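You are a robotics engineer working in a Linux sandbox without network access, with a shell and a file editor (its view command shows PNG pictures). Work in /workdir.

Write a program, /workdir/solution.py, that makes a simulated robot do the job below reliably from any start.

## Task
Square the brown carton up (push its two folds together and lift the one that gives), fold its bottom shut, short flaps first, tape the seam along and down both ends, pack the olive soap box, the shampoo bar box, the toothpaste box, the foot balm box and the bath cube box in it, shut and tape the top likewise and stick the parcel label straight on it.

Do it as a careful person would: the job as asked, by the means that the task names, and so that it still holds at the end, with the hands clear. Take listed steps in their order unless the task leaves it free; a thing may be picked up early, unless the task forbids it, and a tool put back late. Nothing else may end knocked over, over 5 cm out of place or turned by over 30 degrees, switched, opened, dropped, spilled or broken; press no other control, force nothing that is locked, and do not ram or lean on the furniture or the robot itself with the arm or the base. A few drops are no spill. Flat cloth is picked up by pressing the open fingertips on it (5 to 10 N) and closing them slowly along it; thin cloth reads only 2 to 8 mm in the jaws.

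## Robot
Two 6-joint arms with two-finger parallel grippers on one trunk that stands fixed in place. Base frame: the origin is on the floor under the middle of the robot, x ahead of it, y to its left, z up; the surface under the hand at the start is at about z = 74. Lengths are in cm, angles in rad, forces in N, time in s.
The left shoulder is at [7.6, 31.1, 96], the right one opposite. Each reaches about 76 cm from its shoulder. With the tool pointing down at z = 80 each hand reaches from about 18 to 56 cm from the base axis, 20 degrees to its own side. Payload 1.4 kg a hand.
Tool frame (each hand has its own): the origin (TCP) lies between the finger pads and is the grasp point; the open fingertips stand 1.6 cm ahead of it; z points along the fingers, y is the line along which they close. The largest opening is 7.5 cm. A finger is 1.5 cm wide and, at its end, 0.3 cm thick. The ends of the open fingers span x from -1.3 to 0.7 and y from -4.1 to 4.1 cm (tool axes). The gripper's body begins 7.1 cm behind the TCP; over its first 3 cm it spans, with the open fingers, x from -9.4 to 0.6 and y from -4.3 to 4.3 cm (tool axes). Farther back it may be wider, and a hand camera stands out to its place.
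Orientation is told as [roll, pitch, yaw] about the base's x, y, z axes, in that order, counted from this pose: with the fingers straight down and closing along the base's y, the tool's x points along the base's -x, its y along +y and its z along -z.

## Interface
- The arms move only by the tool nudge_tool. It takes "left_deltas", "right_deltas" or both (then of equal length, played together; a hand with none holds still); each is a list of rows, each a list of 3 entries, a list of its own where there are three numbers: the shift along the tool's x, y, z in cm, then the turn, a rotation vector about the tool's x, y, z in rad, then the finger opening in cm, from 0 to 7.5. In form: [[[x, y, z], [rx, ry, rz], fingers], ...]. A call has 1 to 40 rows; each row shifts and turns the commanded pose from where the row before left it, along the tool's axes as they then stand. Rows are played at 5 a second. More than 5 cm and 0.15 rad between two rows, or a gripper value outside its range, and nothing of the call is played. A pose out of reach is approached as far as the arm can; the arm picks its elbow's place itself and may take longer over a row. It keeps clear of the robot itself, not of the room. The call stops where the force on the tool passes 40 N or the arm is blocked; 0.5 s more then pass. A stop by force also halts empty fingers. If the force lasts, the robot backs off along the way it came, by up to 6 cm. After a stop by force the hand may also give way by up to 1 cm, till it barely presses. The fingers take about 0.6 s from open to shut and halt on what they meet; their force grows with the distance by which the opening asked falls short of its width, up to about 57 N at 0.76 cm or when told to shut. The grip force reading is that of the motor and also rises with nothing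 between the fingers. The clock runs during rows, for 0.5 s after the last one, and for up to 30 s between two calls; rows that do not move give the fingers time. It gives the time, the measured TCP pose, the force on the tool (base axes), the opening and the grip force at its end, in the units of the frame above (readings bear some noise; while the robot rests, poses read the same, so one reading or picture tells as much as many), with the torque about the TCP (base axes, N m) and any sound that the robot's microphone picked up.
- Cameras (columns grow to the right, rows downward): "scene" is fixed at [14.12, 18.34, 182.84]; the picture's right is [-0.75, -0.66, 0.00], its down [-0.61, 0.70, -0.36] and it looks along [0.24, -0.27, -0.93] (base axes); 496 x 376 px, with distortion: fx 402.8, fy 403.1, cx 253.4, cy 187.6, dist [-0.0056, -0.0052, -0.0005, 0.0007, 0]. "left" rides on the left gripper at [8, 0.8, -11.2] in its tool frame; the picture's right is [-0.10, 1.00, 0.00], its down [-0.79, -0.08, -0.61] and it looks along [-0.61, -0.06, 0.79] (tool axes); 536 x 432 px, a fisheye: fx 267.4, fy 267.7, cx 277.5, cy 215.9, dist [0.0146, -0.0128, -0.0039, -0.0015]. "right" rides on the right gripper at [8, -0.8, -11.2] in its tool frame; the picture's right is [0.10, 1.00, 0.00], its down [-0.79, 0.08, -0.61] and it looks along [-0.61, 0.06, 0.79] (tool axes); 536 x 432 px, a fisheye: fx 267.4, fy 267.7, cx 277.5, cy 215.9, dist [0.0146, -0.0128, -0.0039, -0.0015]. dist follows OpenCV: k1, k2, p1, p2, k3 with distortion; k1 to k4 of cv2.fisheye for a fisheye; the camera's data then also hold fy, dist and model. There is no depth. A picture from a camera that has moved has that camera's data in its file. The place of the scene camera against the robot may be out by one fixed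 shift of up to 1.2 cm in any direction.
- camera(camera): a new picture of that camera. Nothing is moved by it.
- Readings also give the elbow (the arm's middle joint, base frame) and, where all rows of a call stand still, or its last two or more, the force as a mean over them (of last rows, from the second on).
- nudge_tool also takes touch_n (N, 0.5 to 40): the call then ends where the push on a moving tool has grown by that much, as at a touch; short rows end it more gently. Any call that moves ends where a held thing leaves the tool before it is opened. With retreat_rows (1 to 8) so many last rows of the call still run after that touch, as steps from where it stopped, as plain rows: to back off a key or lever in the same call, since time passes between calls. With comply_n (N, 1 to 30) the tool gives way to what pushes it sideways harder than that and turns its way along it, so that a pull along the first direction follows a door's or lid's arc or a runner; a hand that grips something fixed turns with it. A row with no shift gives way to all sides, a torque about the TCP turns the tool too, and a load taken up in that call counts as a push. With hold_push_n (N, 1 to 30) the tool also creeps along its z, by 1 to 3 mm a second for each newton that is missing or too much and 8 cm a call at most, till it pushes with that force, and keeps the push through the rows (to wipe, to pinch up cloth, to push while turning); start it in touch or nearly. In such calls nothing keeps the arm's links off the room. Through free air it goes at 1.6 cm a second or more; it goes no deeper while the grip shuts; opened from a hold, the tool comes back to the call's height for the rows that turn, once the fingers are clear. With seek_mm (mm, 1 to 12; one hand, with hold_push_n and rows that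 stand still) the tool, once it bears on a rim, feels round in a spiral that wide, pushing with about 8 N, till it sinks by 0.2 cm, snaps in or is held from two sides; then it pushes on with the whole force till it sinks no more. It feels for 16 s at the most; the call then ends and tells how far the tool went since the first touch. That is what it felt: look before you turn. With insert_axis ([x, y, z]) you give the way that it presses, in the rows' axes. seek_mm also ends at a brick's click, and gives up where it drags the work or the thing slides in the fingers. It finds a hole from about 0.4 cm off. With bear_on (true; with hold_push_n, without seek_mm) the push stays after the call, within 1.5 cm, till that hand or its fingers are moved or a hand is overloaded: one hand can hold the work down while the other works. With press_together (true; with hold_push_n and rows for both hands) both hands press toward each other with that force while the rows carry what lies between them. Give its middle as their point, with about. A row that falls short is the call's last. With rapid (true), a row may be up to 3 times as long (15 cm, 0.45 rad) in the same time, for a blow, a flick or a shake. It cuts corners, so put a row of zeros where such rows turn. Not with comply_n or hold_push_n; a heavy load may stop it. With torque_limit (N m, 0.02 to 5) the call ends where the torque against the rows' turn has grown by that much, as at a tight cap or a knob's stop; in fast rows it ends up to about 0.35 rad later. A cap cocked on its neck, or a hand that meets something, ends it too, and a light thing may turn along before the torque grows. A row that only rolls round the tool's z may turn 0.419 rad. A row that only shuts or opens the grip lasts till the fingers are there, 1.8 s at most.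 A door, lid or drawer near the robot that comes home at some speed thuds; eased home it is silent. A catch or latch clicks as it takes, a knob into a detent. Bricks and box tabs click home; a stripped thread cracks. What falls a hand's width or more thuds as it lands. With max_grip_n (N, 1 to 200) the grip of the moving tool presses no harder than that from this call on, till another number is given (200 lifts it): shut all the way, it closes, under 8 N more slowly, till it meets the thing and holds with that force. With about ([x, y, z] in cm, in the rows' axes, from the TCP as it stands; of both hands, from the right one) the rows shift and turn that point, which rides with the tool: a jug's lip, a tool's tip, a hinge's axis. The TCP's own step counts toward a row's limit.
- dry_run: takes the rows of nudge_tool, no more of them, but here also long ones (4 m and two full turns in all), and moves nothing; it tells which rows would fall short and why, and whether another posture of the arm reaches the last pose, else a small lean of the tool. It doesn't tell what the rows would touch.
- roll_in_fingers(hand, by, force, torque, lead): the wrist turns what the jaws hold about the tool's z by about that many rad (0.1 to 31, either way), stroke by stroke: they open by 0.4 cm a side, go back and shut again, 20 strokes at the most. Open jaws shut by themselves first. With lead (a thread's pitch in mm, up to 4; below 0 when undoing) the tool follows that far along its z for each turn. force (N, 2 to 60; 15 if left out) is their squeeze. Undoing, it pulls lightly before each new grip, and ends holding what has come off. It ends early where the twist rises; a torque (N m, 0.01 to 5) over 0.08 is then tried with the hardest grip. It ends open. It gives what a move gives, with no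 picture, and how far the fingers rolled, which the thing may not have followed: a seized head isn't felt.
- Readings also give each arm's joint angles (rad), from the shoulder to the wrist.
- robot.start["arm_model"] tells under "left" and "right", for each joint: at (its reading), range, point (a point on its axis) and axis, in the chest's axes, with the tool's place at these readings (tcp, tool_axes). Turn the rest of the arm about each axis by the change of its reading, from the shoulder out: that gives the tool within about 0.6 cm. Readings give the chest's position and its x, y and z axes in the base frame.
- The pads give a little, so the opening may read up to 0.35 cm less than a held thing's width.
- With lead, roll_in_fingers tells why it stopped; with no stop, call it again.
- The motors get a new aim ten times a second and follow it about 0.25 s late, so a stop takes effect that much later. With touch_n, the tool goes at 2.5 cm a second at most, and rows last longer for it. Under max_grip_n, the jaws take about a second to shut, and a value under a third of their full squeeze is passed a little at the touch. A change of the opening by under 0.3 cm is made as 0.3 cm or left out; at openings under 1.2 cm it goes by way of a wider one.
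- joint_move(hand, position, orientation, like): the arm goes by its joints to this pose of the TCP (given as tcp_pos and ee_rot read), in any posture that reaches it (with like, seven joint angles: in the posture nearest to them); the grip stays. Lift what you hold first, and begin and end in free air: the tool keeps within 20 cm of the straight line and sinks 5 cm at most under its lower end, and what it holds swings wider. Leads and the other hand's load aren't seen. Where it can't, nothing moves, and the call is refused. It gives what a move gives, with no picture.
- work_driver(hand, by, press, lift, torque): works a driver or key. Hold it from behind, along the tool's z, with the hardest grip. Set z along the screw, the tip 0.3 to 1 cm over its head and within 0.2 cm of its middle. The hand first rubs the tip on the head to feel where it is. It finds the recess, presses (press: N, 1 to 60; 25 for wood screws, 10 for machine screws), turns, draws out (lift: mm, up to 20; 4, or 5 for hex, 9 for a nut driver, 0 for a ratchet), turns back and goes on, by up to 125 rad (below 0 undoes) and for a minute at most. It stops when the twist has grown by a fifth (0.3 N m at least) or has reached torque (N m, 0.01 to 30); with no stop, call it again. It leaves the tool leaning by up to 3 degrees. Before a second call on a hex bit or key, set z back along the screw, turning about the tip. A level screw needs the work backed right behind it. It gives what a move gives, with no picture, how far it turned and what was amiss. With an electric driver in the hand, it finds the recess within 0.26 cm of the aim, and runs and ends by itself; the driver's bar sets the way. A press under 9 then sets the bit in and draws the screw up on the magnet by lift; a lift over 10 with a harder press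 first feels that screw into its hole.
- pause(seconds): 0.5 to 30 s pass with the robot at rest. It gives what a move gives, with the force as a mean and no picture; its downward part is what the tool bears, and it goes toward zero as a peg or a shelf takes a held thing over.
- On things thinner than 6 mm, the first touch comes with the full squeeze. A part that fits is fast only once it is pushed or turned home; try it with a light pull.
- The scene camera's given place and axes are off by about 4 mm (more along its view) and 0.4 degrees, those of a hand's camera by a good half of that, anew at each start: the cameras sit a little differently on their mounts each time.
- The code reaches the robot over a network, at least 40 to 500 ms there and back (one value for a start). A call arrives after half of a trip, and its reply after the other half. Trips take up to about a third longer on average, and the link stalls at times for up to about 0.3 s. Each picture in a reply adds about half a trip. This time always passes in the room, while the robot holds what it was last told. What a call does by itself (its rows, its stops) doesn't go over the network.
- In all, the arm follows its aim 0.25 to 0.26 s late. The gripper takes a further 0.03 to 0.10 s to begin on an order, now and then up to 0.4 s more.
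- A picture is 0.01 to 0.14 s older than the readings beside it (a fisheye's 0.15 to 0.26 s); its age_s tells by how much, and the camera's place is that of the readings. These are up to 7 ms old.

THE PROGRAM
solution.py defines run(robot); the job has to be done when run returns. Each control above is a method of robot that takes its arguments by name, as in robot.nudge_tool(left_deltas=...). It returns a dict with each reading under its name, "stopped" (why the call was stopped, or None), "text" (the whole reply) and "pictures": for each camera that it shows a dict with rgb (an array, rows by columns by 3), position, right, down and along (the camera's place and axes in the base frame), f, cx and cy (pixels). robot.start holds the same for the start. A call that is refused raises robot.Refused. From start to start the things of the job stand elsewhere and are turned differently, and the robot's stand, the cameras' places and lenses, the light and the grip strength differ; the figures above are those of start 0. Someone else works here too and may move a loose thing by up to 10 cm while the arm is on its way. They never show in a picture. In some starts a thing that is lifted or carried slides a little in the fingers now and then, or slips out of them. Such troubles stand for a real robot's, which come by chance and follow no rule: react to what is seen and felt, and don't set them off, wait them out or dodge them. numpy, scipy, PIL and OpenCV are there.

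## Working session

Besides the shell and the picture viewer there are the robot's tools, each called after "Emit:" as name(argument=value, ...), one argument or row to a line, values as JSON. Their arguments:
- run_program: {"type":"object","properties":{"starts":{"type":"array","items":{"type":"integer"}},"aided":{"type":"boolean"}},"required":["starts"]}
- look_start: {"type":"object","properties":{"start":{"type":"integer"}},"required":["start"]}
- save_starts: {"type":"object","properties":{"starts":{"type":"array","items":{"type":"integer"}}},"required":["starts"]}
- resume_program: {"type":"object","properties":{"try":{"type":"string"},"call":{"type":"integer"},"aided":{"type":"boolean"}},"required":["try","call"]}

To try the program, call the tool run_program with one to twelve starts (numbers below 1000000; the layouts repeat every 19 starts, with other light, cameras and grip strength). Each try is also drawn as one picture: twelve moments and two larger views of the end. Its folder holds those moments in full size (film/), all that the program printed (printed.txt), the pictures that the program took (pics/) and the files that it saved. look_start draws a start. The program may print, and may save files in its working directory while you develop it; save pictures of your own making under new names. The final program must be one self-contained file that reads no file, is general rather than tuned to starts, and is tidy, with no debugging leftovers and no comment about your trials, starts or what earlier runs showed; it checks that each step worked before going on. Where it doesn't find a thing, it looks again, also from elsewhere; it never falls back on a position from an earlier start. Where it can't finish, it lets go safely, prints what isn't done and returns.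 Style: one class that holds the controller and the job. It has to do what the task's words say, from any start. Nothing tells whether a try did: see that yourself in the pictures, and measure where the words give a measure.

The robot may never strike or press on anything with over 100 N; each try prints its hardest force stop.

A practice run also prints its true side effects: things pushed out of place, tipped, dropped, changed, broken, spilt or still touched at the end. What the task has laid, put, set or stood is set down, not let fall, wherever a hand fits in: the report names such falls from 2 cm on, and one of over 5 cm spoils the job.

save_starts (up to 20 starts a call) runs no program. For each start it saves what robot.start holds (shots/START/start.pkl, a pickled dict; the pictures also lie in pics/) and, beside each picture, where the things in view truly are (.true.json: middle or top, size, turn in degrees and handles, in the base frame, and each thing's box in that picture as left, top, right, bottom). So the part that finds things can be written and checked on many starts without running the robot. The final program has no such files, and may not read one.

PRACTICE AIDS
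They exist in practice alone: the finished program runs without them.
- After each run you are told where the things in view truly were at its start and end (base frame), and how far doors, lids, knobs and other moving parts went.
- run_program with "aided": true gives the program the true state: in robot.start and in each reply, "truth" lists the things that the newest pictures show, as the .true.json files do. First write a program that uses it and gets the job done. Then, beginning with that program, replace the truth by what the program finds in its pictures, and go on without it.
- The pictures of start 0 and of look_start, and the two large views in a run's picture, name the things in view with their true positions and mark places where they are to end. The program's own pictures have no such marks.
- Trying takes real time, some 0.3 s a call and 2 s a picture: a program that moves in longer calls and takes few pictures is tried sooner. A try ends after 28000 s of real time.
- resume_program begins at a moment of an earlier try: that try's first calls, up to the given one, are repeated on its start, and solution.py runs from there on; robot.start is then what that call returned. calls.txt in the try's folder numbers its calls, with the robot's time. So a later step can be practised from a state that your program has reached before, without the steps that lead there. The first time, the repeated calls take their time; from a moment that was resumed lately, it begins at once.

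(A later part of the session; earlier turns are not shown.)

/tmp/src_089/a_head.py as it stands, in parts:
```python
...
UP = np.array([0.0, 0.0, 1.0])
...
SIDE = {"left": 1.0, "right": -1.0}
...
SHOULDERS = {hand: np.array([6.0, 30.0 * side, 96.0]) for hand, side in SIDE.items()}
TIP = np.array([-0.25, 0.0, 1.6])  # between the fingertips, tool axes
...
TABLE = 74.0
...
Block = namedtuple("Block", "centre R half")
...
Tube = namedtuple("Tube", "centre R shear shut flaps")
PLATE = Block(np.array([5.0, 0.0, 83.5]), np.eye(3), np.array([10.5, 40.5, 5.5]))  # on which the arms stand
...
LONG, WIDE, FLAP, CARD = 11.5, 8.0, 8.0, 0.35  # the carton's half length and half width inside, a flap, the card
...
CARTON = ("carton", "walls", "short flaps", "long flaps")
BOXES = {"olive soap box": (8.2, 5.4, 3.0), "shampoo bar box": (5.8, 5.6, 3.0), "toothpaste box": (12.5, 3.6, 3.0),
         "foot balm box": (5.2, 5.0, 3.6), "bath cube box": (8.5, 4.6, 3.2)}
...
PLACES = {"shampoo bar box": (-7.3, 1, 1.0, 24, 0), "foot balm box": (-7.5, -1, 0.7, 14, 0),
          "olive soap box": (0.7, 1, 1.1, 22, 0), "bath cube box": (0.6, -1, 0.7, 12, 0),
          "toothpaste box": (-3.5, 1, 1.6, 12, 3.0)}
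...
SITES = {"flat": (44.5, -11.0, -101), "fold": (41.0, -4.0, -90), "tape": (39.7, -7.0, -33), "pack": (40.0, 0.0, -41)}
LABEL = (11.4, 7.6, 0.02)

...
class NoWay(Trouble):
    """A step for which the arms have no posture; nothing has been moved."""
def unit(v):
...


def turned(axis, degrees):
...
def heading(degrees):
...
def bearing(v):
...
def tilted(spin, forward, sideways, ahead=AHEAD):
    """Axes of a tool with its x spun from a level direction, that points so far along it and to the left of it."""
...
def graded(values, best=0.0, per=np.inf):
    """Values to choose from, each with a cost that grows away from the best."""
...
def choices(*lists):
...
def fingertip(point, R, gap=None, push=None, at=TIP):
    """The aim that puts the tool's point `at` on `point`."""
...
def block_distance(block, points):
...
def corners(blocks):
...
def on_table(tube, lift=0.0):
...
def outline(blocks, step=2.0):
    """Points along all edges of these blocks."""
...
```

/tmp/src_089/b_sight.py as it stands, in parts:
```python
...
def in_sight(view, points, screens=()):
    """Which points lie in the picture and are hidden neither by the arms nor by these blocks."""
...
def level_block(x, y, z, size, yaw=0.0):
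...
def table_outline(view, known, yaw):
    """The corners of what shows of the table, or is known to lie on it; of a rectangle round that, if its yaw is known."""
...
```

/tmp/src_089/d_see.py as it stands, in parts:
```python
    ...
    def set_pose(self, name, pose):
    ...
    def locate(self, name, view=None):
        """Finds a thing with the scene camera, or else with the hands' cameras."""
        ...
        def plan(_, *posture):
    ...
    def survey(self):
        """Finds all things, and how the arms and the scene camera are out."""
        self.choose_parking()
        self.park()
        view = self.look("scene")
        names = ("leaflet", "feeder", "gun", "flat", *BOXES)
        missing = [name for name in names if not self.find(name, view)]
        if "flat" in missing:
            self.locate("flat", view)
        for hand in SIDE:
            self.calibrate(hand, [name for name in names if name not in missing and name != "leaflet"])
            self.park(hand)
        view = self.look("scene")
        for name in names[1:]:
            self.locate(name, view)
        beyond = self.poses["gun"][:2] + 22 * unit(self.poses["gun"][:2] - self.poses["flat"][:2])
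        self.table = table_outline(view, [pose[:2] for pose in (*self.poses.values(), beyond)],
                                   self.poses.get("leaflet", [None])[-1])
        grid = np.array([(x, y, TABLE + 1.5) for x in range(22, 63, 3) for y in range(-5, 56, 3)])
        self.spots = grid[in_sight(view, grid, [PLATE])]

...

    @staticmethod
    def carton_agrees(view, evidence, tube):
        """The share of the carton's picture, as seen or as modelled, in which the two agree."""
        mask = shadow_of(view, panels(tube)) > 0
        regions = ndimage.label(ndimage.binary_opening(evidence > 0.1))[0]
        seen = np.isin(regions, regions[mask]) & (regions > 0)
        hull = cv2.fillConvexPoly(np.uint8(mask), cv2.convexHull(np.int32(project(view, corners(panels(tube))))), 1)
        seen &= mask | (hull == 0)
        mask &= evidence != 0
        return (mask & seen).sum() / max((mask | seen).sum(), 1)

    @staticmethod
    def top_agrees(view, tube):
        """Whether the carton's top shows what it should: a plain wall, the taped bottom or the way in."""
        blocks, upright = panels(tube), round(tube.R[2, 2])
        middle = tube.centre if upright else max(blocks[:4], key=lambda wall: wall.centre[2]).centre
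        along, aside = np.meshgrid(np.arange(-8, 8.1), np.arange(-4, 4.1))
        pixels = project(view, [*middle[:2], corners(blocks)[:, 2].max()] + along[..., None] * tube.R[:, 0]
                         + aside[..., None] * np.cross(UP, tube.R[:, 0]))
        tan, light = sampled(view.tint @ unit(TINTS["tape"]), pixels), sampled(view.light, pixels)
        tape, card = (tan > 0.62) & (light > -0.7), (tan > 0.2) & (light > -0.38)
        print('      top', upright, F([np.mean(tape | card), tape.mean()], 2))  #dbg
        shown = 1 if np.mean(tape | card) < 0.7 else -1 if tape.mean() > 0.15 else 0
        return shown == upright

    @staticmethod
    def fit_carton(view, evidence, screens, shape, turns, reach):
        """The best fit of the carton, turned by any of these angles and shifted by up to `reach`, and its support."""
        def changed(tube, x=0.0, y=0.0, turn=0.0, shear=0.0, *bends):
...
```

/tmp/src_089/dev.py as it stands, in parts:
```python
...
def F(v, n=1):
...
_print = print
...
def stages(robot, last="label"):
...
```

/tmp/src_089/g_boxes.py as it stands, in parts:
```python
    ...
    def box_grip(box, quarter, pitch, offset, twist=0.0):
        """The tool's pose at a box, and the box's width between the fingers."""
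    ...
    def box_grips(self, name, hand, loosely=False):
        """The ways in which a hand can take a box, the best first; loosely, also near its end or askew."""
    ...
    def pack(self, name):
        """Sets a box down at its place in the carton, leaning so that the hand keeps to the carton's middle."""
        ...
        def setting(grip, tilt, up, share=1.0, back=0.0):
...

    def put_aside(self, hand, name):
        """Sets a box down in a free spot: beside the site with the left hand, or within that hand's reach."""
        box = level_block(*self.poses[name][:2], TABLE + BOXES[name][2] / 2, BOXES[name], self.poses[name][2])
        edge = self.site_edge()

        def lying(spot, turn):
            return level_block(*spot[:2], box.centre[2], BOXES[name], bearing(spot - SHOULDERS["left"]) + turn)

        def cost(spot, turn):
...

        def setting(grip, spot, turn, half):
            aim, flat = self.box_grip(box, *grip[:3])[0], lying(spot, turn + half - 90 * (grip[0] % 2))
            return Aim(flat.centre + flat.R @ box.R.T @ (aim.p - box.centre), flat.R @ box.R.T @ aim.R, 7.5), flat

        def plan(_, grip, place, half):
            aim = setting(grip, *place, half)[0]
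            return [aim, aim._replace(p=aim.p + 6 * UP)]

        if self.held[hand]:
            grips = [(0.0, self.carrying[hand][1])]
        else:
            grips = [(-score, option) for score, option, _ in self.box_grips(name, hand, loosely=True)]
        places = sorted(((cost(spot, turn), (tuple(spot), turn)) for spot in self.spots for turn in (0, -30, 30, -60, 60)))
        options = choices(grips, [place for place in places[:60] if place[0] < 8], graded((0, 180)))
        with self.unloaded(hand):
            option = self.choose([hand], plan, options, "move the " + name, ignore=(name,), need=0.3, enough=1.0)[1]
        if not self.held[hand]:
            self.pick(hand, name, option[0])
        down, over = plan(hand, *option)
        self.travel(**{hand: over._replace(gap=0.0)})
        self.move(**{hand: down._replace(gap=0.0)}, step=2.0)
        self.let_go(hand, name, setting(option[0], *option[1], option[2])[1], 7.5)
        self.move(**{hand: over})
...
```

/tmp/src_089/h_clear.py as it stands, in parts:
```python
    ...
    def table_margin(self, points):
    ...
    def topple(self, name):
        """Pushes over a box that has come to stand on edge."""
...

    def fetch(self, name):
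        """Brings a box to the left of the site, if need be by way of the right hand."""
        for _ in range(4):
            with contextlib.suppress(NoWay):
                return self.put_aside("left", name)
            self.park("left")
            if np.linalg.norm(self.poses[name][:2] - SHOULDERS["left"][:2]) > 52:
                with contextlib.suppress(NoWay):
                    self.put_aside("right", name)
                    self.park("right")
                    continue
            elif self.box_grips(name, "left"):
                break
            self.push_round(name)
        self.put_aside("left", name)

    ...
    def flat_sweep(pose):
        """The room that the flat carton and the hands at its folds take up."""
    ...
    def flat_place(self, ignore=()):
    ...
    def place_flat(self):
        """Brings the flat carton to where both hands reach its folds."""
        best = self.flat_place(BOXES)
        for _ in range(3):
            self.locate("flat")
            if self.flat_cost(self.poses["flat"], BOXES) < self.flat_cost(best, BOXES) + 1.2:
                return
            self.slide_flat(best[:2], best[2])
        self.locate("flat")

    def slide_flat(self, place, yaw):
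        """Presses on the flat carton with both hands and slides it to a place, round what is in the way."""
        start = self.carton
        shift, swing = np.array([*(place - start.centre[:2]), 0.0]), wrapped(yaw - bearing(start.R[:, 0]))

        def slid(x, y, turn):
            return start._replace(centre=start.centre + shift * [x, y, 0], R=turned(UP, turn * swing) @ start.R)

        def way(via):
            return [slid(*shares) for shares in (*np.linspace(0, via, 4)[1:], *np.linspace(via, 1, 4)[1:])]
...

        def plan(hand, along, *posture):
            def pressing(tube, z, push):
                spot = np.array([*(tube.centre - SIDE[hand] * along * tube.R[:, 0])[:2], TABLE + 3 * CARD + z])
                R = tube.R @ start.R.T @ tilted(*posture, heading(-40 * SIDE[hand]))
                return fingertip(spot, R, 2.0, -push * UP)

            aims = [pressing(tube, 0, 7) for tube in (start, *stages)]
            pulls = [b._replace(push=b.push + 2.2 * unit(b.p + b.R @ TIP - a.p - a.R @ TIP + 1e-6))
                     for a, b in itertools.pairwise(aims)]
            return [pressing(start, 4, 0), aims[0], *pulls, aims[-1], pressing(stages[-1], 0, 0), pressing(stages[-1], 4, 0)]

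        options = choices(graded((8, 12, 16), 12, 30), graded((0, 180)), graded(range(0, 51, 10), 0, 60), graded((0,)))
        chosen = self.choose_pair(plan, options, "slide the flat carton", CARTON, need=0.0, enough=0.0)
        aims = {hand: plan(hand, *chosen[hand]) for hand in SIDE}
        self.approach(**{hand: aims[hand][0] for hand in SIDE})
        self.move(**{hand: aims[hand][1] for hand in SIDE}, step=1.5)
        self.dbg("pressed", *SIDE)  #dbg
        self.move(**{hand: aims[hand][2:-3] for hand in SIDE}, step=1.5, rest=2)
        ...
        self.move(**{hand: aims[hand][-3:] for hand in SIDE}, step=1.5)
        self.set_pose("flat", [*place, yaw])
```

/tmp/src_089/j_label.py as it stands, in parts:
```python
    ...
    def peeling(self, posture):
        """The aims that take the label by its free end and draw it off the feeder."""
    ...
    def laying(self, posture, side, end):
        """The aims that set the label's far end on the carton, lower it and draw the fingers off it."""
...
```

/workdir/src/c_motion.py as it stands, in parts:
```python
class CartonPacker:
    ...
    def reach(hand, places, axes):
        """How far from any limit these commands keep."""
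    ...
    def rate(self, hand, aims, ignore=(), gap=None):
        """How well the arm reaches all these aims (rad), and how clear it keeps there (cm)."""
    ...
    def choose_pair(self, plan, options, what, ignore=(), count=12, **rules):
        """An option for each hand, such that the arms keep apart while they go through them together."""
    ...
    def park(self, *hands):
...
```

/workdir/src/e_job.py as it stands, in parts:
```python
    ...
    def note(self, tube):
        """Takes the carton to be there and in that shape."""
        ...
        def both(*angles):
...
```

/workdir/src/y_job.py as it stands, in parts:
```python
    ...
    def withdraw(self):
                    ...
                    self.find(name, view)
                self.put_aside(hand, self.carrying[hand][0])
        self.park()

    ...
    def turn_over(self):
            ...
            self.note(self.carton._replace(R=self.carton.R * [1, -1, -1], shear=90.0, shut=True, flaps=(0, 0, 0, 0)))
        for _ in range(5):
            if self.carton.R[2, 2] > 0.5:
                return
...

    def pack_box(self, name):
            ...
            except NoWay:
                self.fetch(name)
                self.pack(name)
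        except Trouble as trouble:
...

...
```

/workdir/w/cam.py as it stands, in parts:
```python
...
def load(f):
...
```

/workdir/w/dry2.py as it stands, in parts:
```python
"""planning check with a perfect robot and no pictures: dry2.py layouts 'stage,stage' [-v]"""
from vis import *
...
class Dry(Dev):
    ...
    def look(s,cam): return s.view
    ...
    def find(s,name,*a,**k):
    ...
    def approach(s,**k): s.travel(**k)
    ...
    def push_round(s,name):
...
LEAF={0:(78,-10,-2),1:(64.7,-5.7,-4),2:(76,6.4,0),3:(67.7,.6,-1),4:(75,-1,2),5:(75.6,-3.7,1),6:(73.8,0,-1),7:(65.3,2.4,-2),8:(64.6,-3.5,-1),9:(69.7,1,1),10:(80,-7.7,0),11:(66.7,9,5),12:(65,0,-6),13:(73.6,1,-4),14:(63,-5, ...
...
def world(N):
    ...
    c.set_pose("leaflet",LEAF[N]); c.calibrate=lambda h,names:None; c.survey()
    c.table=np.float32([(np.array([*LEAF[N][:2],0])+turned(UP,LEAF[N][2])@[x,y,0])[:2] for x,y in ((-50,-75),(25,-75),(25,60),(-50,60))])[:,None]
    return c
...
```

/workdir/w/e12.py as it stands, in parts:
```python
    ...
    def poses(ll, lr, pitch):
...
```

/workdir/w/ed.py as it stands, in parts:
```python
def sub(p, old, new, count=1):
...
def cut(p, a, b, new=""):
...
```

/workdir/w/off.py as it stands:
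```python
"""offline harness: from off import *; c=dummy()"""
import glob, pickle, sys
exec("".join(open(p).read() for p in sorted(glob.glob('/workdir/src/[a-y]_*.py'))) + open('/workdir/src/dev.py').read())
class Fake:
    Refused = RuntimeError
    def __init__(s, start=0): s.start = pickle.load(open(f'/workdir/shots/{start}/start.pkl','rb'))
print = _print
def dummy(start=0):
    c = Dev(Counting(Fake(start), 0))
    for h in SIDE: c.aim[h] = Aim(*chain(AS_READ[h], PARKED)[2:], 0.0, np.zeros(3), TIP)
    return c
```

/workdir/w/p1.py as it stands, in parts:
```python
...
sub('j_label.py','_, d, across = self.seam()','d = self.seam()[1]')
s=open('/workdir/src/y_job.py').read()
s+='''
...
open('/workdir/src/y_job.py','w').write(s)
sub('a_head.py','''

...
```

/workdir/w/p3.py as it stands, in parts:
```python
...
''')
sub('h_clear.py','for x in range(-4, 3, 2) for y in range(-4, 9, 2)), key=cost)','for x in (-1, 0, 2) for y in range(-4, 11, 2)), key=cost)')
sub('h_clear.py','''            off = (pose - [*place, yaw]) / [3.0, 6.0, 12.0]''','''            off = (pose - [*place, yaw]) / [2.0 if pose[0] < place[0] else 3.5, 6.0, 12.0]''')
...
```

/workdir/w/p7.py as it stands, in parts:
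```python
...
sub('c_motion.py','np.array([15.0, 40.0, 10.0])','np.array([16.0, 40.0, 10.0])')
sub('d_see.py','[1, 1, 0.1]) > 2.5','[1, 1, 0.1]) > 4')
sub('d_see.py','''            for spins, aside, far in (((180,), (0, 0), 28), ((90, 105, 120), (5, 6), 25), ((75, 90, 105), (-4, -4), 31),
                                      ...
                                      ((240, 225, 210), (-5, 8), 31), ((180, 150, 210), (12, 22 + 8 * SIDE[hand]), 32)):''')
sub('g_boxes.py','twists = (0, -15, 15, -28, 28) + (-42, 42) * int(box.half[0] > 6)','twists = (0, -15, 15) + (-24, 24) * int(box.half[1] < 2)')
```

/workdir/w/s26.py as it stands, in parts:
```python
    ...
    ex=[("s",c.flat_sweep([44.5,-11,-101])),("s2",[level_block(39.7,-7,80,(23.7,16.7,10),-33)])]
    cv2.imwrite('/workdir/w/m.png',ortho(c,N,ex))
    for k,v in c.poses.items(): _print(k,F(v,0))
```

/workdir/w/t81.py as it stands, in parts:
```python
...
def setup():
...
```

```bash
cd /workdir && cat > w/t82.py <<'E'
from t81 import *
from off import _print
c=setup()
for n in BOXES: del c.blocks[n]
c.note(on_table(Tube(np.array([39.7,-7,0]),turned(UP,-33),90.,True,(90,90,90,90))))
del c.blocks["feeder"][1:]
f=lambda r,cl:"    .     " if r<0.02 else f"{r:4.2f}/{cl:4.1f} "
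for skew in (-55,-50,-45,-40,-35):
    for pitch in (27,34):
        P=(skew,pitch,-1)
        _print(P,"".join(f(*c.rate("right",[a])) for a in c.peeling(P)),"|","".join(f(*c.rate("right",c.laying(P,s,e),CARTON)) for s in (1,-1) for e in (1,-1)))
E
w/py t82.py; sed -n 195,235p src/b_sight.py
```

```text
(-55, 27, -1) 0.09/ 1.7 0.13/ 0.5 0.15/ 0.5 0.11/ 1.5     .         .      |     .         .         .         .     
(-55, 34, -1) 0.14/ 2.4 0.19/ 1.5 0.21/ 0.7 0.17/ 2.3     .         .      |     .         .         .         .     
(-50, 27, -1) 0.17/ 1.3 0.24/ 1.5 0.28/ 0.9 0.22/ 2.5     .         .      |     .         .         .         .     
(-50, 34, -1) 0.23/ 2.0 0.30/ 2.7 0.35/ 0.9 0.28/ 2.9 0.06/ 2.2     .      |     .         .         .         .     
(-45, 27, -1) 0.26/-0.0 0.35/ 1.8 0.35/ 0.9 0.34/ 2.0 0.08/ 2.0     .      |     .         .         .         .     
(-45, 34, -1) 0.32/ 1.2 0.42/ 2.3 0.41/ 1.0 0.40/ 2.8 0.13/ 2.6     .      |     .         .         .         .     
(-40, 27, -1) 0.35/-1.2 0.40/ 0.5 0.33/ 1.0 0.39/ 0.7 0.15/ 2.3     .      |     .         .         .         .     
(-40, 34, -1) 0.41/ 0.5 0.46/ 1.1 0.40/ 1.0 0.45/ 1.6 0.20/ 3.1     .      |     .         .         .         .     
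(-35, 27, -1) 0.44/-1.4 0.38/-0.8 0.31/ 1.0 0.37/-0.5 0.22/ 1.6     .      |     .         .         .         .     
(-35, 34, -1) 0.51/ 0.3 0.44/-0.1 0.39/ 1.0 0.43/ 0.6 0.27/ 1.7     .      |     .         .         .         .     
    return [(long, wide, thick), (long, thick, wide), (wide, thick, long)][:2 + (long > 6)]


def looks_of(name, size=None):
    """A thing's parts by colour, from the lowest up, as it lies at the origin."""
    if name == "toothpaste box":
        return [("pale", [level_block(0, 0, TABLE + BOXES[name][2], (*BOXES[name][:2], 0.02))])]
    if name in BOXES:
        return [(name, bulk_of(name, size))]
    if name == "gun":
        roll, hub = ([level_block(3.7, 1.05, z, (wide, 0.27 * wide, high), yaw) for yaw in range(0, 180, 30)]
                     for wide, z, high in ((10.4, 76.9, 4.9), (6.9, 79.4, 0.1)))
        handle = [level_block(-8.9, -1.66, 76.9, size) for size in ((12.8, 2.2, 2.5), (12.8, 1.4, 3.3))]
        return [("handle", handle), ("tape", roll), ("handle", hub)]
    if name == "feeder":
        return [("dark", [level_block(2.6, 0, 77.7, (11.8, 12, 7.4))]), ("white", [level_block(0, 0, 81.5, LABEL)])]
    if name == "label":
        return [("white", [level_block(0, 0, TABLE + 2 * HINGE[1] + CARD, LABEL)])]
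    if name == "leaflet":
        return [("print", [SHEET])]
    return [("card", [level_block(0, 0, 74.5, (39, 26, 1.0))])]


def bulk_of(name, size=None):
    """The room that a thing takes up, as it lies at the origin."""
    if name in BOXES:
        size = size or BOXES[name]
        return [level_block(0, 0, TABLE + size[2] / 2, size)]
    if name == "leaflet":
        return [Block(np.array([8.6, 0.0, 86.1]), turned([0, 1, 0], 35.6), np.array([1.8, 22.5, 17.0]))]
    nose = [level_block(11.5, -3.6, 76.9, (7.6, 4.0, 5.8), -20)] if name == "gun" else []
    return [block for _, blocks in looks_of(name) for block in blocks][:8] + nose


def onto(view, points, z):
    """Where the sight lines to these points meet a level plane."""
    return view.position + (points - view.position) * (z - view.position[2]) / np.minimum(points[..., 2:] - view.position[2], -3)


def from_above(view, image, z, middle, reach, screens):
    """A picture laid onto a level plane, three pixels a centimetre, and where the table is in sight through it."""
```

```bash
cd /workdir && cat > w/t83.py <<'E'
from t81 import *
from off import _print
c=setup()
for n in BOXES: del c.blocks[n]
c.note(on_table(Tube(np.array([40,0,0.]),turned(UP,-41),90.,True,(0,0,0,0))))
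class Got(Exception): pass
def pick(hand,name,grip): raise Got(grip)
c.pick=pick
for name in PLACES:
    row=[]
    for far in range(54,70,2):
        p=SHOULDERS["left"]+far*heading(-10); c.set_pose(name,[*p[:2],-10])
        loose=bool(c.box_grips(name,"left",loosely=True))
        try: c.pack(name)
        except Got as g: row.append(f"{far}:{g.args[0][1]},{g.args[0][2]:.0f}")
        except NoWay: row.append(f"{far}:{'L' if loose else '-'}")
    del c.blocks[name]
    _print(name,*row)
E
w/py t83.py
```

```text
shampoo bar box 54:-50,0 56:-50,0 58:-50,0 60:-50,0 62:-50,0 64:-50,0 66:-50,0 68:-50,1
foot balm box 54:-40,0 56:-40,0 58:-40,0 60:-40,0 62:-40,0 64:-45,0 66:-50,0 68:-55,0
olive soap box 54:-30,-2 56:-30,-2 58:-30,-2 60:L 62:L 64:L 66:L 68:L
bath cube box 54:-30,-3 56:-30,-3 58:L 60:L 62:L 64:L 66:L 68:L
toothpaste box 54:-20,0 56:-25,0 58:-35,-3 60:-40,-3 62:-45,-3 64:-50,-3 66:-55,-3 68:L
```

```bash
cd /workdir && cat > /tmp/p4.py <<'E'
import sys; sys.path.insert(0,'/workdir/w')
from ed import *
# ---- boxes
cut('g_boxes.py','    def put_aside(self, hand, name):','        def setting(grip, spot, turn, half):','''    @staticmethod
    def lying(name, spot, turn):
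        """A box on a spot of the table, turned so far from pointing at the left shoulder."""
        return level_block(*spot[:2], TABLE + BOXES[name][2] / 2, BOXES[name], bearing(spot - SHOULDERS["left"]) + turn)

    def free_places(self, hand, name, within=68):
        """Where a hand may set a box down, with what it costs: the left one beside the site and so near to its shoulder,
        the right one within the reach of both."""
        site = self.work_room()

        def cost(spot, turn):
            box, far = self.lying(name, spot, turn), {each: np.linalg.norm((spot - SHOULDERS[each])[:2]) for each in SIDE}
            points = outline([box], 3.0)
            if far["left"] > within or hand == "left" and block_distance(site, points).min() < 1.5:
                return np.inf
            margin, room = self.table_margin(corners([box])[::2, :2]), self.room(points, (name,))
            return np.inf if margin < 1.5 or room < 1 else (
                max(6 - room, 0) ** 2 / 9 + abs(turn) / 60 + max(6 - margin, 0) / 3
                + (abs(far["left"] - 42) if hand == "left" else max(far.values()) - 45) / 12)

        places = sorted((cost(spot, turn), (tuple(spot), turn)) for spot in self.spots for turn in (0, -30, 30, -60, 60))
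        return [place for place in places[:60] if place[0] < 8]

    def put_aside(self, hand, name, places=None):
        """Sets a box down at the best of these places, or of all free ones."""
        box = level_block(*self.poses[name][:2], TABLE + BOXES[name][2] / 2, BOXES[name], self.poses[name][2])

''')
sub('g_boxes.py','self.box_grip(box, *grip[:3])[0], lying(spot,','self.box_grip(box, *grip[:3])[0], self.lying(name, spot,')
cut('g_boxes.py','        places = sorted(((cost(spot, turn), (tuple(spot), turn)) for spot in self.spots for turn in (0, -30, 30, -60, 60)))','        with self.unloaded','''        options = choices(grips, places or self.free_places(hand, name), graded((0, 180)))
''')
cut('h_clear.py','    def fetch(self, name):','    @staticmethod\n    def flat_sweep','''    def fetch(self, name, within=68):
        """Brings a box beside the site and so near to the left shoulder, if need be by way of the right hand."""
        for _ in range(5):
            places = self.free_places("left", name, within)
            if not places:
                break
            with contextlib.suppress(NoWay):
                return self.put_aside("left", name, places)
            self.park("left")
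            far = self.far(name)
            if far > 52:
                with contextlib.suppress(NoWay):
                    self.put_aside("right", name, self.free_places("right", name, far - 3))
                    self.park("right")
                    continue
            elif self.box_grips(name, "left"):
                break
            self.push_round(name)
        raise NoWay(f"there is no way to bring the {name} beside the site")

    def far(self, name):
        return np.linalg.norm(self.poses[name][:2] - SHOULDERS["left"][:2])

    def work_room(self):
        """The room that the work on the carton takes."""
        edge = max(17.0, self.flat_place(("gun", *BOXES))[1] + 25) if self.carton.shear < 10 else 17.0
        return level_block(0, edge - 50, TABLE, (122, 100, 20))

    def clear_site(self, wait=False):
        """Moves the boxes that are in the carton's way or out of the left hand's reach, and brings far ones nearer."""
        site = self.work_room()
        for name in sorted(set(BOXES) - set(self.packed), key=self.far):
            if self.sizes[name] != BOXES[name]:
                self.topple(name)
            in_the_way = block_distance(site, outline(self.blocks[name])).min() < 0
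            try:
                if in_the_way or self.far(name) > 58:
                    self.fetch(name, 68 if in_the_way or not self.box_grips(name, "left", loosely=True) else 56)
            except NoWay:
                if in_the_way and not wait:
                    raise

''')
sub('g_boxes.py','def put_aside(self, hand, name, places=None):\n        """Sets a box down at the best of these places, or of all free ones."""','def put_aside(self, hand, name, places):\n        """Sets a box down at the best of these places."""')
sub('g_boxes.py','places or self.free_places(hand, name)','places')
sub('y_job.py','''                self.put_aside(hand, self.carrying[hand][0])''','''                self.put_aside(hand, self.carrying[hand][0], self.free_places(hand, self.carrying[hand][0]))''')
sub('y_job.py','''                self.fetch(name)
''','''                self.fetch(name, 56)
''')
sub('d_see.py','for x in range(22, 63, 3) for y in range(-5, 56, 3)','for x in range(22, 71, 3) for y in range(-5, 56, 3)')
# ---- flat
sub('h_clear.py','''        for _ in range(3):
            self.locate("flat")''','''        for _ in range(5):
            self.locate("flat")''')
sub('h_clear.py','''slides it to a place, round what is in the way."""''','''slides it to a place, round what is in the way,
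        or as far toward it as the arms reach."""''')
cut('h_clear.py','        def plan(hand, along, *posture):','        self.approach(**{hand: aims[hand][0] for hand in SIDE})','''        def plan(hand, along, aside, *posture):
            def pressing(tube, z, push):
                spot = tube.centre - SIDE[hand] * along * tube.R[:, 0] + aside * np.cross(UP, tube.R[:, 0])
                R = tube.R @ start.R.T @ tilted(*posture, 0, heading(-40 * SIDE[hand]))
                return fingertip([*spot[:2], TABLE + 3 * CARD + z], R, 2.0, -push * UP)

            aims = [pressing(tube, 0, 7) for tube in (start, *stages)]
            pulls = [b._replace(push=b.push + 2.2 * unit(b.p + b.R @ TIP - a.p - a.R @ TIP + 1e-6))
                     for a, b in itertools.pairwise(aims)]
            return [pressing(start, 4, 0), aims[0], *pulls, aims[-1], pressing(stages[-1], 0, 0), pressing(stages[-1], 4, 0)]

        options = choices(graded(range(0, 17, 4), 12, 30), graded((-5, 0, 5, 10), 0, 25),
                          graded((0, 180)) + [(0.3, 90), (0.3, 270)], graded(range(-20, 51, 10), 0, 60))
        while True:
            try:
                chosen = self.choose_pair(plan, options, "slide the flat carton", CARTON, count=30, need=0.0, enough=0.0)
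                break
            except NoWay:
                if len(stages) < 3:
                    raise
                del stages[-2:]
        aims = {hand: plan(hand, *chosen[hand]) for hand in SIDE}
''')
sub('h_clear.py','''        self.set_pose("flat", [*place, yaw])''','''        self.set_pose("flat", [*stages[-1].centre[:2], bearing(stages[-1].R[:, 0])])''')
E
python3 /tmp/p4.py; grep -n "site_edge\|put_aside" src/*.py w/dry2.py w/mc.py | cut -c1-140; sed -n '/^def table_outline/,/^def card_ev/p' src/b_sight.py
```

```text
src/g_boxes.py:147:    def put_aside(self, hand, name, places):
src/h_clear.py:94:                return self.put_aside("left", name, places)
src/h_clear.py:99:                    self.put_aside("right", name, self.free_places("right", name, far - 3))
src/y_job.py:33:                self.put_aside(hand, self.carrying[hand][0], self.free_places(hand, self.carrying[hand][0]))
w/dry2.py:44:        if k not in s.__dict__.setdefault("warned",[]) and not ("box" in k and "put_aside" in k) and not ("feeder" in k and "fe
def table_outline(view, known, yaw):
    """The corners of what shows of the table, or is known to lie on it; of a rectangle round that, if its yaw is known."""
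    grey = (np.abs(cv2.GaussianBlur(view.tint, (0, 0), 1.5)).max(-1) < 0.035) & (np.abs(view.light + 0.13) < 0.35)
    shade, seen = from_above(view, grey, TABLE, (45, -10), 70, ())
    regions = ndimage.label(ndimage.binary_opening(shade * seen > 0.5, iterations=5))[0]
    largest = regions == 1 + np.bincount(regions.ravel())[1:].argmax()
    points = np.array([*np.argwhere(largest)[:, ::-1] / 3 + [45 - 70, -10 - 70], *known])
    if yaw is not None:
        axes = turned(UP, yaw)[:2, :2]
        points = np.array(list(itertools.product(*zip((points @ axes).min(0), (points @ axes).max(0))))) @ axes.T
    return cv2.convexHull(np.float32(points))


def shadow_of(view, blocks):
    """The pixels of the scene camera that these blocks cover."""
    mask = np.zeros(view.light.shape, np.uint8)
    for outline_ in project(view, corners(blocks)).reshape(-1, 8, 2):
        cv2.fillConvexPoly(mask, cv2.convexHull(np.int32(8 * outline_)), 1, shift=3)
    return mask


def card_evidence(view, others):
```

```bash
cd /workdir && cat > w/t84.py <<'E'
from dry2 import *
from off import _print
for S in (15,300,319,338,357,376):
    st=pickle.load(open(f'/workdir/shots/{S}/start.pkl','rb')); c=dummy(S); c.robot.truth=None
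    c.robot.robot.camera=lambda camera:{"pictures":st["pictures"]}
    v=c.look("scene"); found=[n[:4] for n in ("leaflet","feeder","gun","flat",*BOXES) if c.find(n,v)]
    T=table_outline(v,[p[:2] for p in c.poses.values()],c.poses.get("leaflet",[None])[-1]).reshape(-1,2)
    L=(T-LEAF[15][:2])@turned(UP,-45)[:2,:2]
    grid = np.array([(x, y, TABLE + 1.5) for x in range(22, 71, 3) for y in range(-5, 56, 3)]); ok=in_sight(v,grid,[PLATE])
    _print(S,found,F(c.poses.get("leaflet",0),0),F(L.min(0)),F(L.max(0)),"corner spots seen",ok[(grid[:,0]>55)&(grid[:,0]+grid[:,1]<92)].mean().round(2))
E
w/py t84.py
```

```text
15 ['leaf', 'flat', 'oliv', 'sham', 'toot', 'foot', 'bath'] (54 -39 -45) (-50.7 -15.1) (22.4 54.6) corner spots seen 1.0
300 ['leaf', 'flat', 'oliv', 'sham', 'toot', 'foot', 'bath'] (54 -37 -46) (-52.1 -14.8) (21.5 56.3) corner spots seen 1.0
319 ['leaf', 'flat', 'oliv', 'sham', 'toot', 'foot', 'bath'] (55 -39 -45) (-50.0 -14.7) (26.6 54.9) corner spots seen 1.0
338 ['leaf', 'flat', 'oliv', 'sham', 'toot', 'foot', 'bath'] (55 -38 -44) (-52.0 -14.8) (23.6 56.2) corner spots seen 1.0
357 ['leaf', 'flat', 'oliv', 'sham', 'toot', 'foot', 'bath'] (65 -53 -49) (-53.4 -18.9) (24.4 56.3) corner spots seen 0.89
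376 ['leaf', 'feed', 'flat', 'oliv', 'sham', 'toot', 'foot', 'bath'] (55 -38 -44) (-50.7 -25.2) (23.6 55.0) corner spots seen 1.0
```

```bash
cd /workdir && sed -i 's/((-50,-75),(25,-75),(25,60),(-50,60))/((-51,-85),(24,-85),(24,55),(-51,55))/' w/dry2.py && w/py dry2.py "[15]" all -v | grep -v "^  *[lr]: \|flap [0-9]\|  R[0-9]\|clear \[" | cut -c1-200 | head -60
```

```text
   choose move the shampoo bar box [(-1.07, 'left', ((0, -20, 0, 0), ((58.0, 22.0, 75.5), 0), 180))]
   laid[9] shampoo (58 22 171) at (58.0 22.0 171.3)
   choose move the toothpaste box [(-2.87, 'left', ((2, -50, 0, 0), ((70.0, 10.0, 75.5), 0), 0))]
   laid[17] toothpa (70 10 -17) at (70.0 10.0 -17.4)
   choose move the bath cube box [(-5.58, 'left', ((0, -45, 0, 0), ((67.0, 19.0, 75.5), -30), 180))]
   laid[25] bath cu (67 19 140) at (67.0 19.0 139.8)
   choose move the foot balm box [(-1.59, 'right', ((2, -55, 1.5, 15), ((40.0, 1.0, 75.5), 0), 0))]
   laid[34] foot ba (40 1 -40) at (40.0 1.0 -40.5)
   choose move the olive soap box [(-1.11, 'right', ((0, -30, 0, 0), ((52.0, -5.0, 75.5), 0), 180))]
   laid[43] olive s (52 -5 143) at (52.0 -5.0 142.7)
   choose move the olive soap box [(-1.74, 'right', ((0, -30, 0, 0), ((52.0, 1.0, 75.5), 30), 180))]
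   laid[52] olive s (52 1 178) at (52.0 1.0 177.8)
   choose move the olive soap box [(-1.97, 'right', ((0, -35, 0, 0), ((49.0, 10.0, 75.5), 30), 180))]
   laid[61] olive s (49 10 -175) at (49.0 10.0 -174.9)
   pair slide the flat carton -1.23 {'left': (12, 5, 90, 20), 'right': (12, 10, 180, 0)} ['(0.45 0.00)', '(0.33 0.33)']
15 TROUBLE make_room() there is no way to bring the foot balm box beside the site | fetch < clear_site < make_room < <module> l:sham l:toot l:bath r:foot [r -1.6 foot balm box in move] r:oliv [r -1.6 
```

```bash
cd /workdir && cat > /tmp/p5.py <<'E'
import sys; sys.path.insert(0,'/workdir/w')
from ed import *
cut('g_boxes.py','    def free_places(self, hand, name, within=68):','    def put_aside(','''    def free_places(self, hand, name, within=68):
        """Where a hand may set a box down, so near to the left shoulder, and what it costs. The left hand keeps off
        the site and leaves places for the other boxes; the right one keeps within the reach of both."""
        site = self.work_room()
        waiting = [other for other in BOXES if other != name and self.in_the_way(other, site)]

        def cost(spot, turn):
            box, far = self.lying(name, spot, turn), {each: np.linalg.norm((spot - SHOULDERS[each])[:2]) for each in SIDE}
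            points = outline([box], 3.0)
            if far["left"] > within or hand == "left" and min(block_distance(block, points).min() for block in site) < 1.2:
                return np.inf
            margin, room = self.table_margin(corners([box])[::2, :2]), self.room(points, (name,))
            return np.inf if margin < 1 or room < 1 else (
                max(6 - room, 0) ** 2 / 9 + abs(turn) / 60 + max(6 - margin, 0) / 3
                + (abs(far["left"] - 42) if hand == "left" else max(far.values()) - 45) / 12)

        places = [(price, (tuple(spot), turn)) for spot in self.spots for turn in (0, -30, 30, -60, 60)
                  if (price := cost(spot, turn)) < 8]
        straight = np.array([spot for _, (spot, turn) in places if not turn]).reshape(-1, 3)
        for k, (price, place) in enumerate(places if hand == "left" and len(straight) else ()):
            spoilt = np.mean(block_distance(self.lying(name, *place), straight) < 5)
            places[k] = price + 6 * len(waiting) * spoilt, place
        return sorted(places)[:60]

''')
cut('h_clear.py','    def work_room(self):','    @staticmethod\n    def flat_sweep','''    def work_room(self):
        """The room that the work on the carton takes."""
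        sweep = self.flat_sweep(self.flat_place(("gun", *BOXES))) if self.carton.shear < 10 else []
        return [*SITE, *sweep]

    def in_the_way(self, name, site):
        return name in self.blocks and name not in self.packed and (
            min(block_distance(block, outline(self.blocks[name])).min() for block in site) < 0 or self.far(name) > 69)

    def clear_site(self, wait=False):
        """Moves the boxes that are in the carton's way, and brings far ones nearer where there is room."""
        site = self.work_room()
        for name in sorted(set(BOXES) - set(self.packed), key=self.far):
            if self.sizes[name] != BOXES[name]:
                self.topple(name)
            must = self.in_the_way(name, site)
            try:
                if must or self.far(name) > 58:
                    self.fetch(name, 68 if must or not self.box_grips(name, "left", loosely=True) else 56)
            except NoWay:
                if must and not wait:
                    raise

''')
sub('a_head.py','LABEL = (','''SITE = [Block(np.array([x, y, TABLE]), Rotation.from_euler("z", yaw, degrees=True).as_matrix(), np.array([*half, 10.0]))
        for x, y, yaw, half in ((0, -33, 0, (50, 50)), (0, -44, 0, (61, 50)), (50, 6, 45, (7.8, 7.8)))]  # kept free for that
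LABEL = (''')
sub('d_see.py','for x in range(22, 71, 3) for y in range(-5, 56, 3)','for x in np.arange(22, 71, 2.5) for y in np.arange(-5, 56, 2.5)')
E
python3 /tmp/p5.py;  w/py dry2.py "[15]" all -v | grep -v "^  *[lr]: \|flap [0-9]\|  R[0-9]\|clear \[" | cut -c1-160 | head -60
```

```text
   choose move the shampoo bar box [(-10.90, 'left', ((0, -20, 0, 0), ((52.0, 22.5, 75.5), 0), 180))]
   laid[9] shampoo (52 22 171) at (52.0 22.5 170.7)
   choose move the toothpaste box [(-7.24, 'left', ((2, -25, 0, 0), ((59.5, 27.5, 75.5), -30), 0))]
   laid[17] toothpa (60 28 -33) at (59.5 27.5 -32.7)
   choose move the bath cube box [(-8.57, 'left', ((0, -50, 0, 0), ((67.0, 5.0, 75.5), 30), 180))]
   laid[25] bath cu (67 5 -172) at (67.0 5.0 -172.3)
   choose move the foot balm box [(-1.55, 'right', ((2, -55, 1.5, 15), ((42.0, 0.0, 75.5), 0), 0))]
   laid[34] foot ba (42 0 -40) at (42.0 0.0 -39.8)
   choose move the foot balm box [(-6.04, 'left', ((1, -25, 0, 0), ((59.5, 17.5, 75.5), 0), 180))]
   laid[43] foot ba (60 18 77) at (59.5 17.5 76.8)
   choose move the olive soap box [(0.10, 'right', ((0, -30, 0, 0), ((37.0, 0.0, 75.5), 0), 0))]
   laid[52] olive s (37 0 -44) at (37.0 0.0 -44.1)
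   choose move the olive soap box [(-5.24, 'left', ((2, -40, 0, 0), ((67.0, 15.0, 75.5), 0), 0))]
   laid[61] olive s (67 15 -14) at (67.0 15.0 -13.8)
   pair slide the flat carton -0.83 {'left': (16, 0, 90, 0), 'right': (12, 10, 180, 0)} ['(0.27 1.15)', '(0.33 0.33)']
   span (39.0 36.8)
   choose stand the carton up [(-1.53, 'left', ((7, -45, 30, 1), 22.999999999999986, (41.0, -4.0))), (-3.90, 'right', ((0, 45, 50, -1), 11.499999999999993, (41.
   pair take the carton by its flaps -1.0 {'left': (2, 1, -30, 0, 0), 'right': (0, -1, 30, 0, 0)} ['(0.30 5.54)', '(0.26 5.37)']
   pair fold the short flaps -0.09 {'left': (180, 40, 0), 'right': (180, 40, 0)} ['(0.42 1.97)', '(0.24 1.97)']
   pair take the carton by its flaps -2.22 {'left': (1, 1, -60, 7, 0), 'right': (3, 1, 0, 0, 5)} ['(0.42 6.81)', '(0.07 4.41)']
   pair fold the long flaps -1.5 {'left': (0, (340, 60, 45)), 'right': (0, (100, 80, 0))} ['(0.24 2.11)', '(0.29 2.11)']
      slip ['(0.92)', '(0.08)']
   choose hold the flaps down [(-0.0, 'left', (30,))]
   laid[178] gun (4 -56 -54) at (3.9 -55.5 -54.0)
   choose stop the carton's foot [(-0.42, 'right', (60, 50, 0))]
   pair tip the carton -0.46 {'left': (0, 50, 30), 'right': (60, 40, 0)} ['(0.42 5.38)', '(0.48 2.56)']
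   choose stand the carton up [(-0.25, 'left', ((0, 30, 10, -1), -8.000000000000014, (40.0, 0.0)))]
   choose pack the shampoo bar box [(-1.20, 'left', ((0, -50, 0, 0), 0, 0))]
   changed 297.0
   choose move the olive soap box [(-4.69, 'left', ((2, -45, 0, 0), ((52.0, 22.5, 75.5), -30), 0))]
   laid[226] olive s (52 22 -39) at (52.0 22.5 -39.3)
   choose pack the foot balm box [(-1.36, 'left', ((1, -40, 0, 0), 0, 0))]
   changed 297.0
   choose move the bath cube box [(-5.70, 'left', ((0, -55, -2.6, -15), ((59.5, 17.5, 75.5), 60), 180))]
   laid[251] bath cu (60 18 -133) at (59.5 17.5 -133.2)
   choose pack the olive soap box [(-2.25, 'left', ((2, -15, -2.49, 0), 0, 0))]
   changed 297.0
   choose pack the bath cube box [(-3.17, 'left', ((0, -30, -2.6, 0), 12, 0))]
   changed 297.0
   choose pack the toothpaste box [(-1.30, 'left', ((2, -20, 0, 0), 0, 0))]
   changed 297.0
   pair take the carton by its flaps -1.08 {'left': (1, 1, -40, 3.5, 0), 'right': (3, 1, 0, 7, 0)} ['(0.24 6.17)', '(0.25 5.24)']
   pair fold the short flaps -0.01 {'left': (180, 40, 0), 'right': (180, 40, 0)} ['(0.64 1.97)', '(0.54 2.07)']
   pair take the carton by its flaps -1.63 {'left': (1, 1, -40, 7, 0), 'right': (3, 1, 10, 0, 5)} ['(0.35 6.21)', '(0.17 5.09)']
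   choose hold the short flap down [(-0.51, 'right', (0, -10, 0))]
   choose fold a long flap [(-1.83, 'left', (-5, (320, 50, 60)))]
      slip ['(1.27)']
   choose fold a long flap [(-0.01, 'right', (-5, (60, 70, 0)))]
      slip ['(0.02)']
   choose hold the flaps down [(-0.0, 'left', (30,))]
   laid[401] gun (4 -56 -54) at (3.9 -55.5 -54.0)
15 TROUBLE stick_label() there is no way to lay the label | choose < take_label < take_label < stick_label l:sham l:toot l:bath r:foot [r -1.6 foot balm box in 
```

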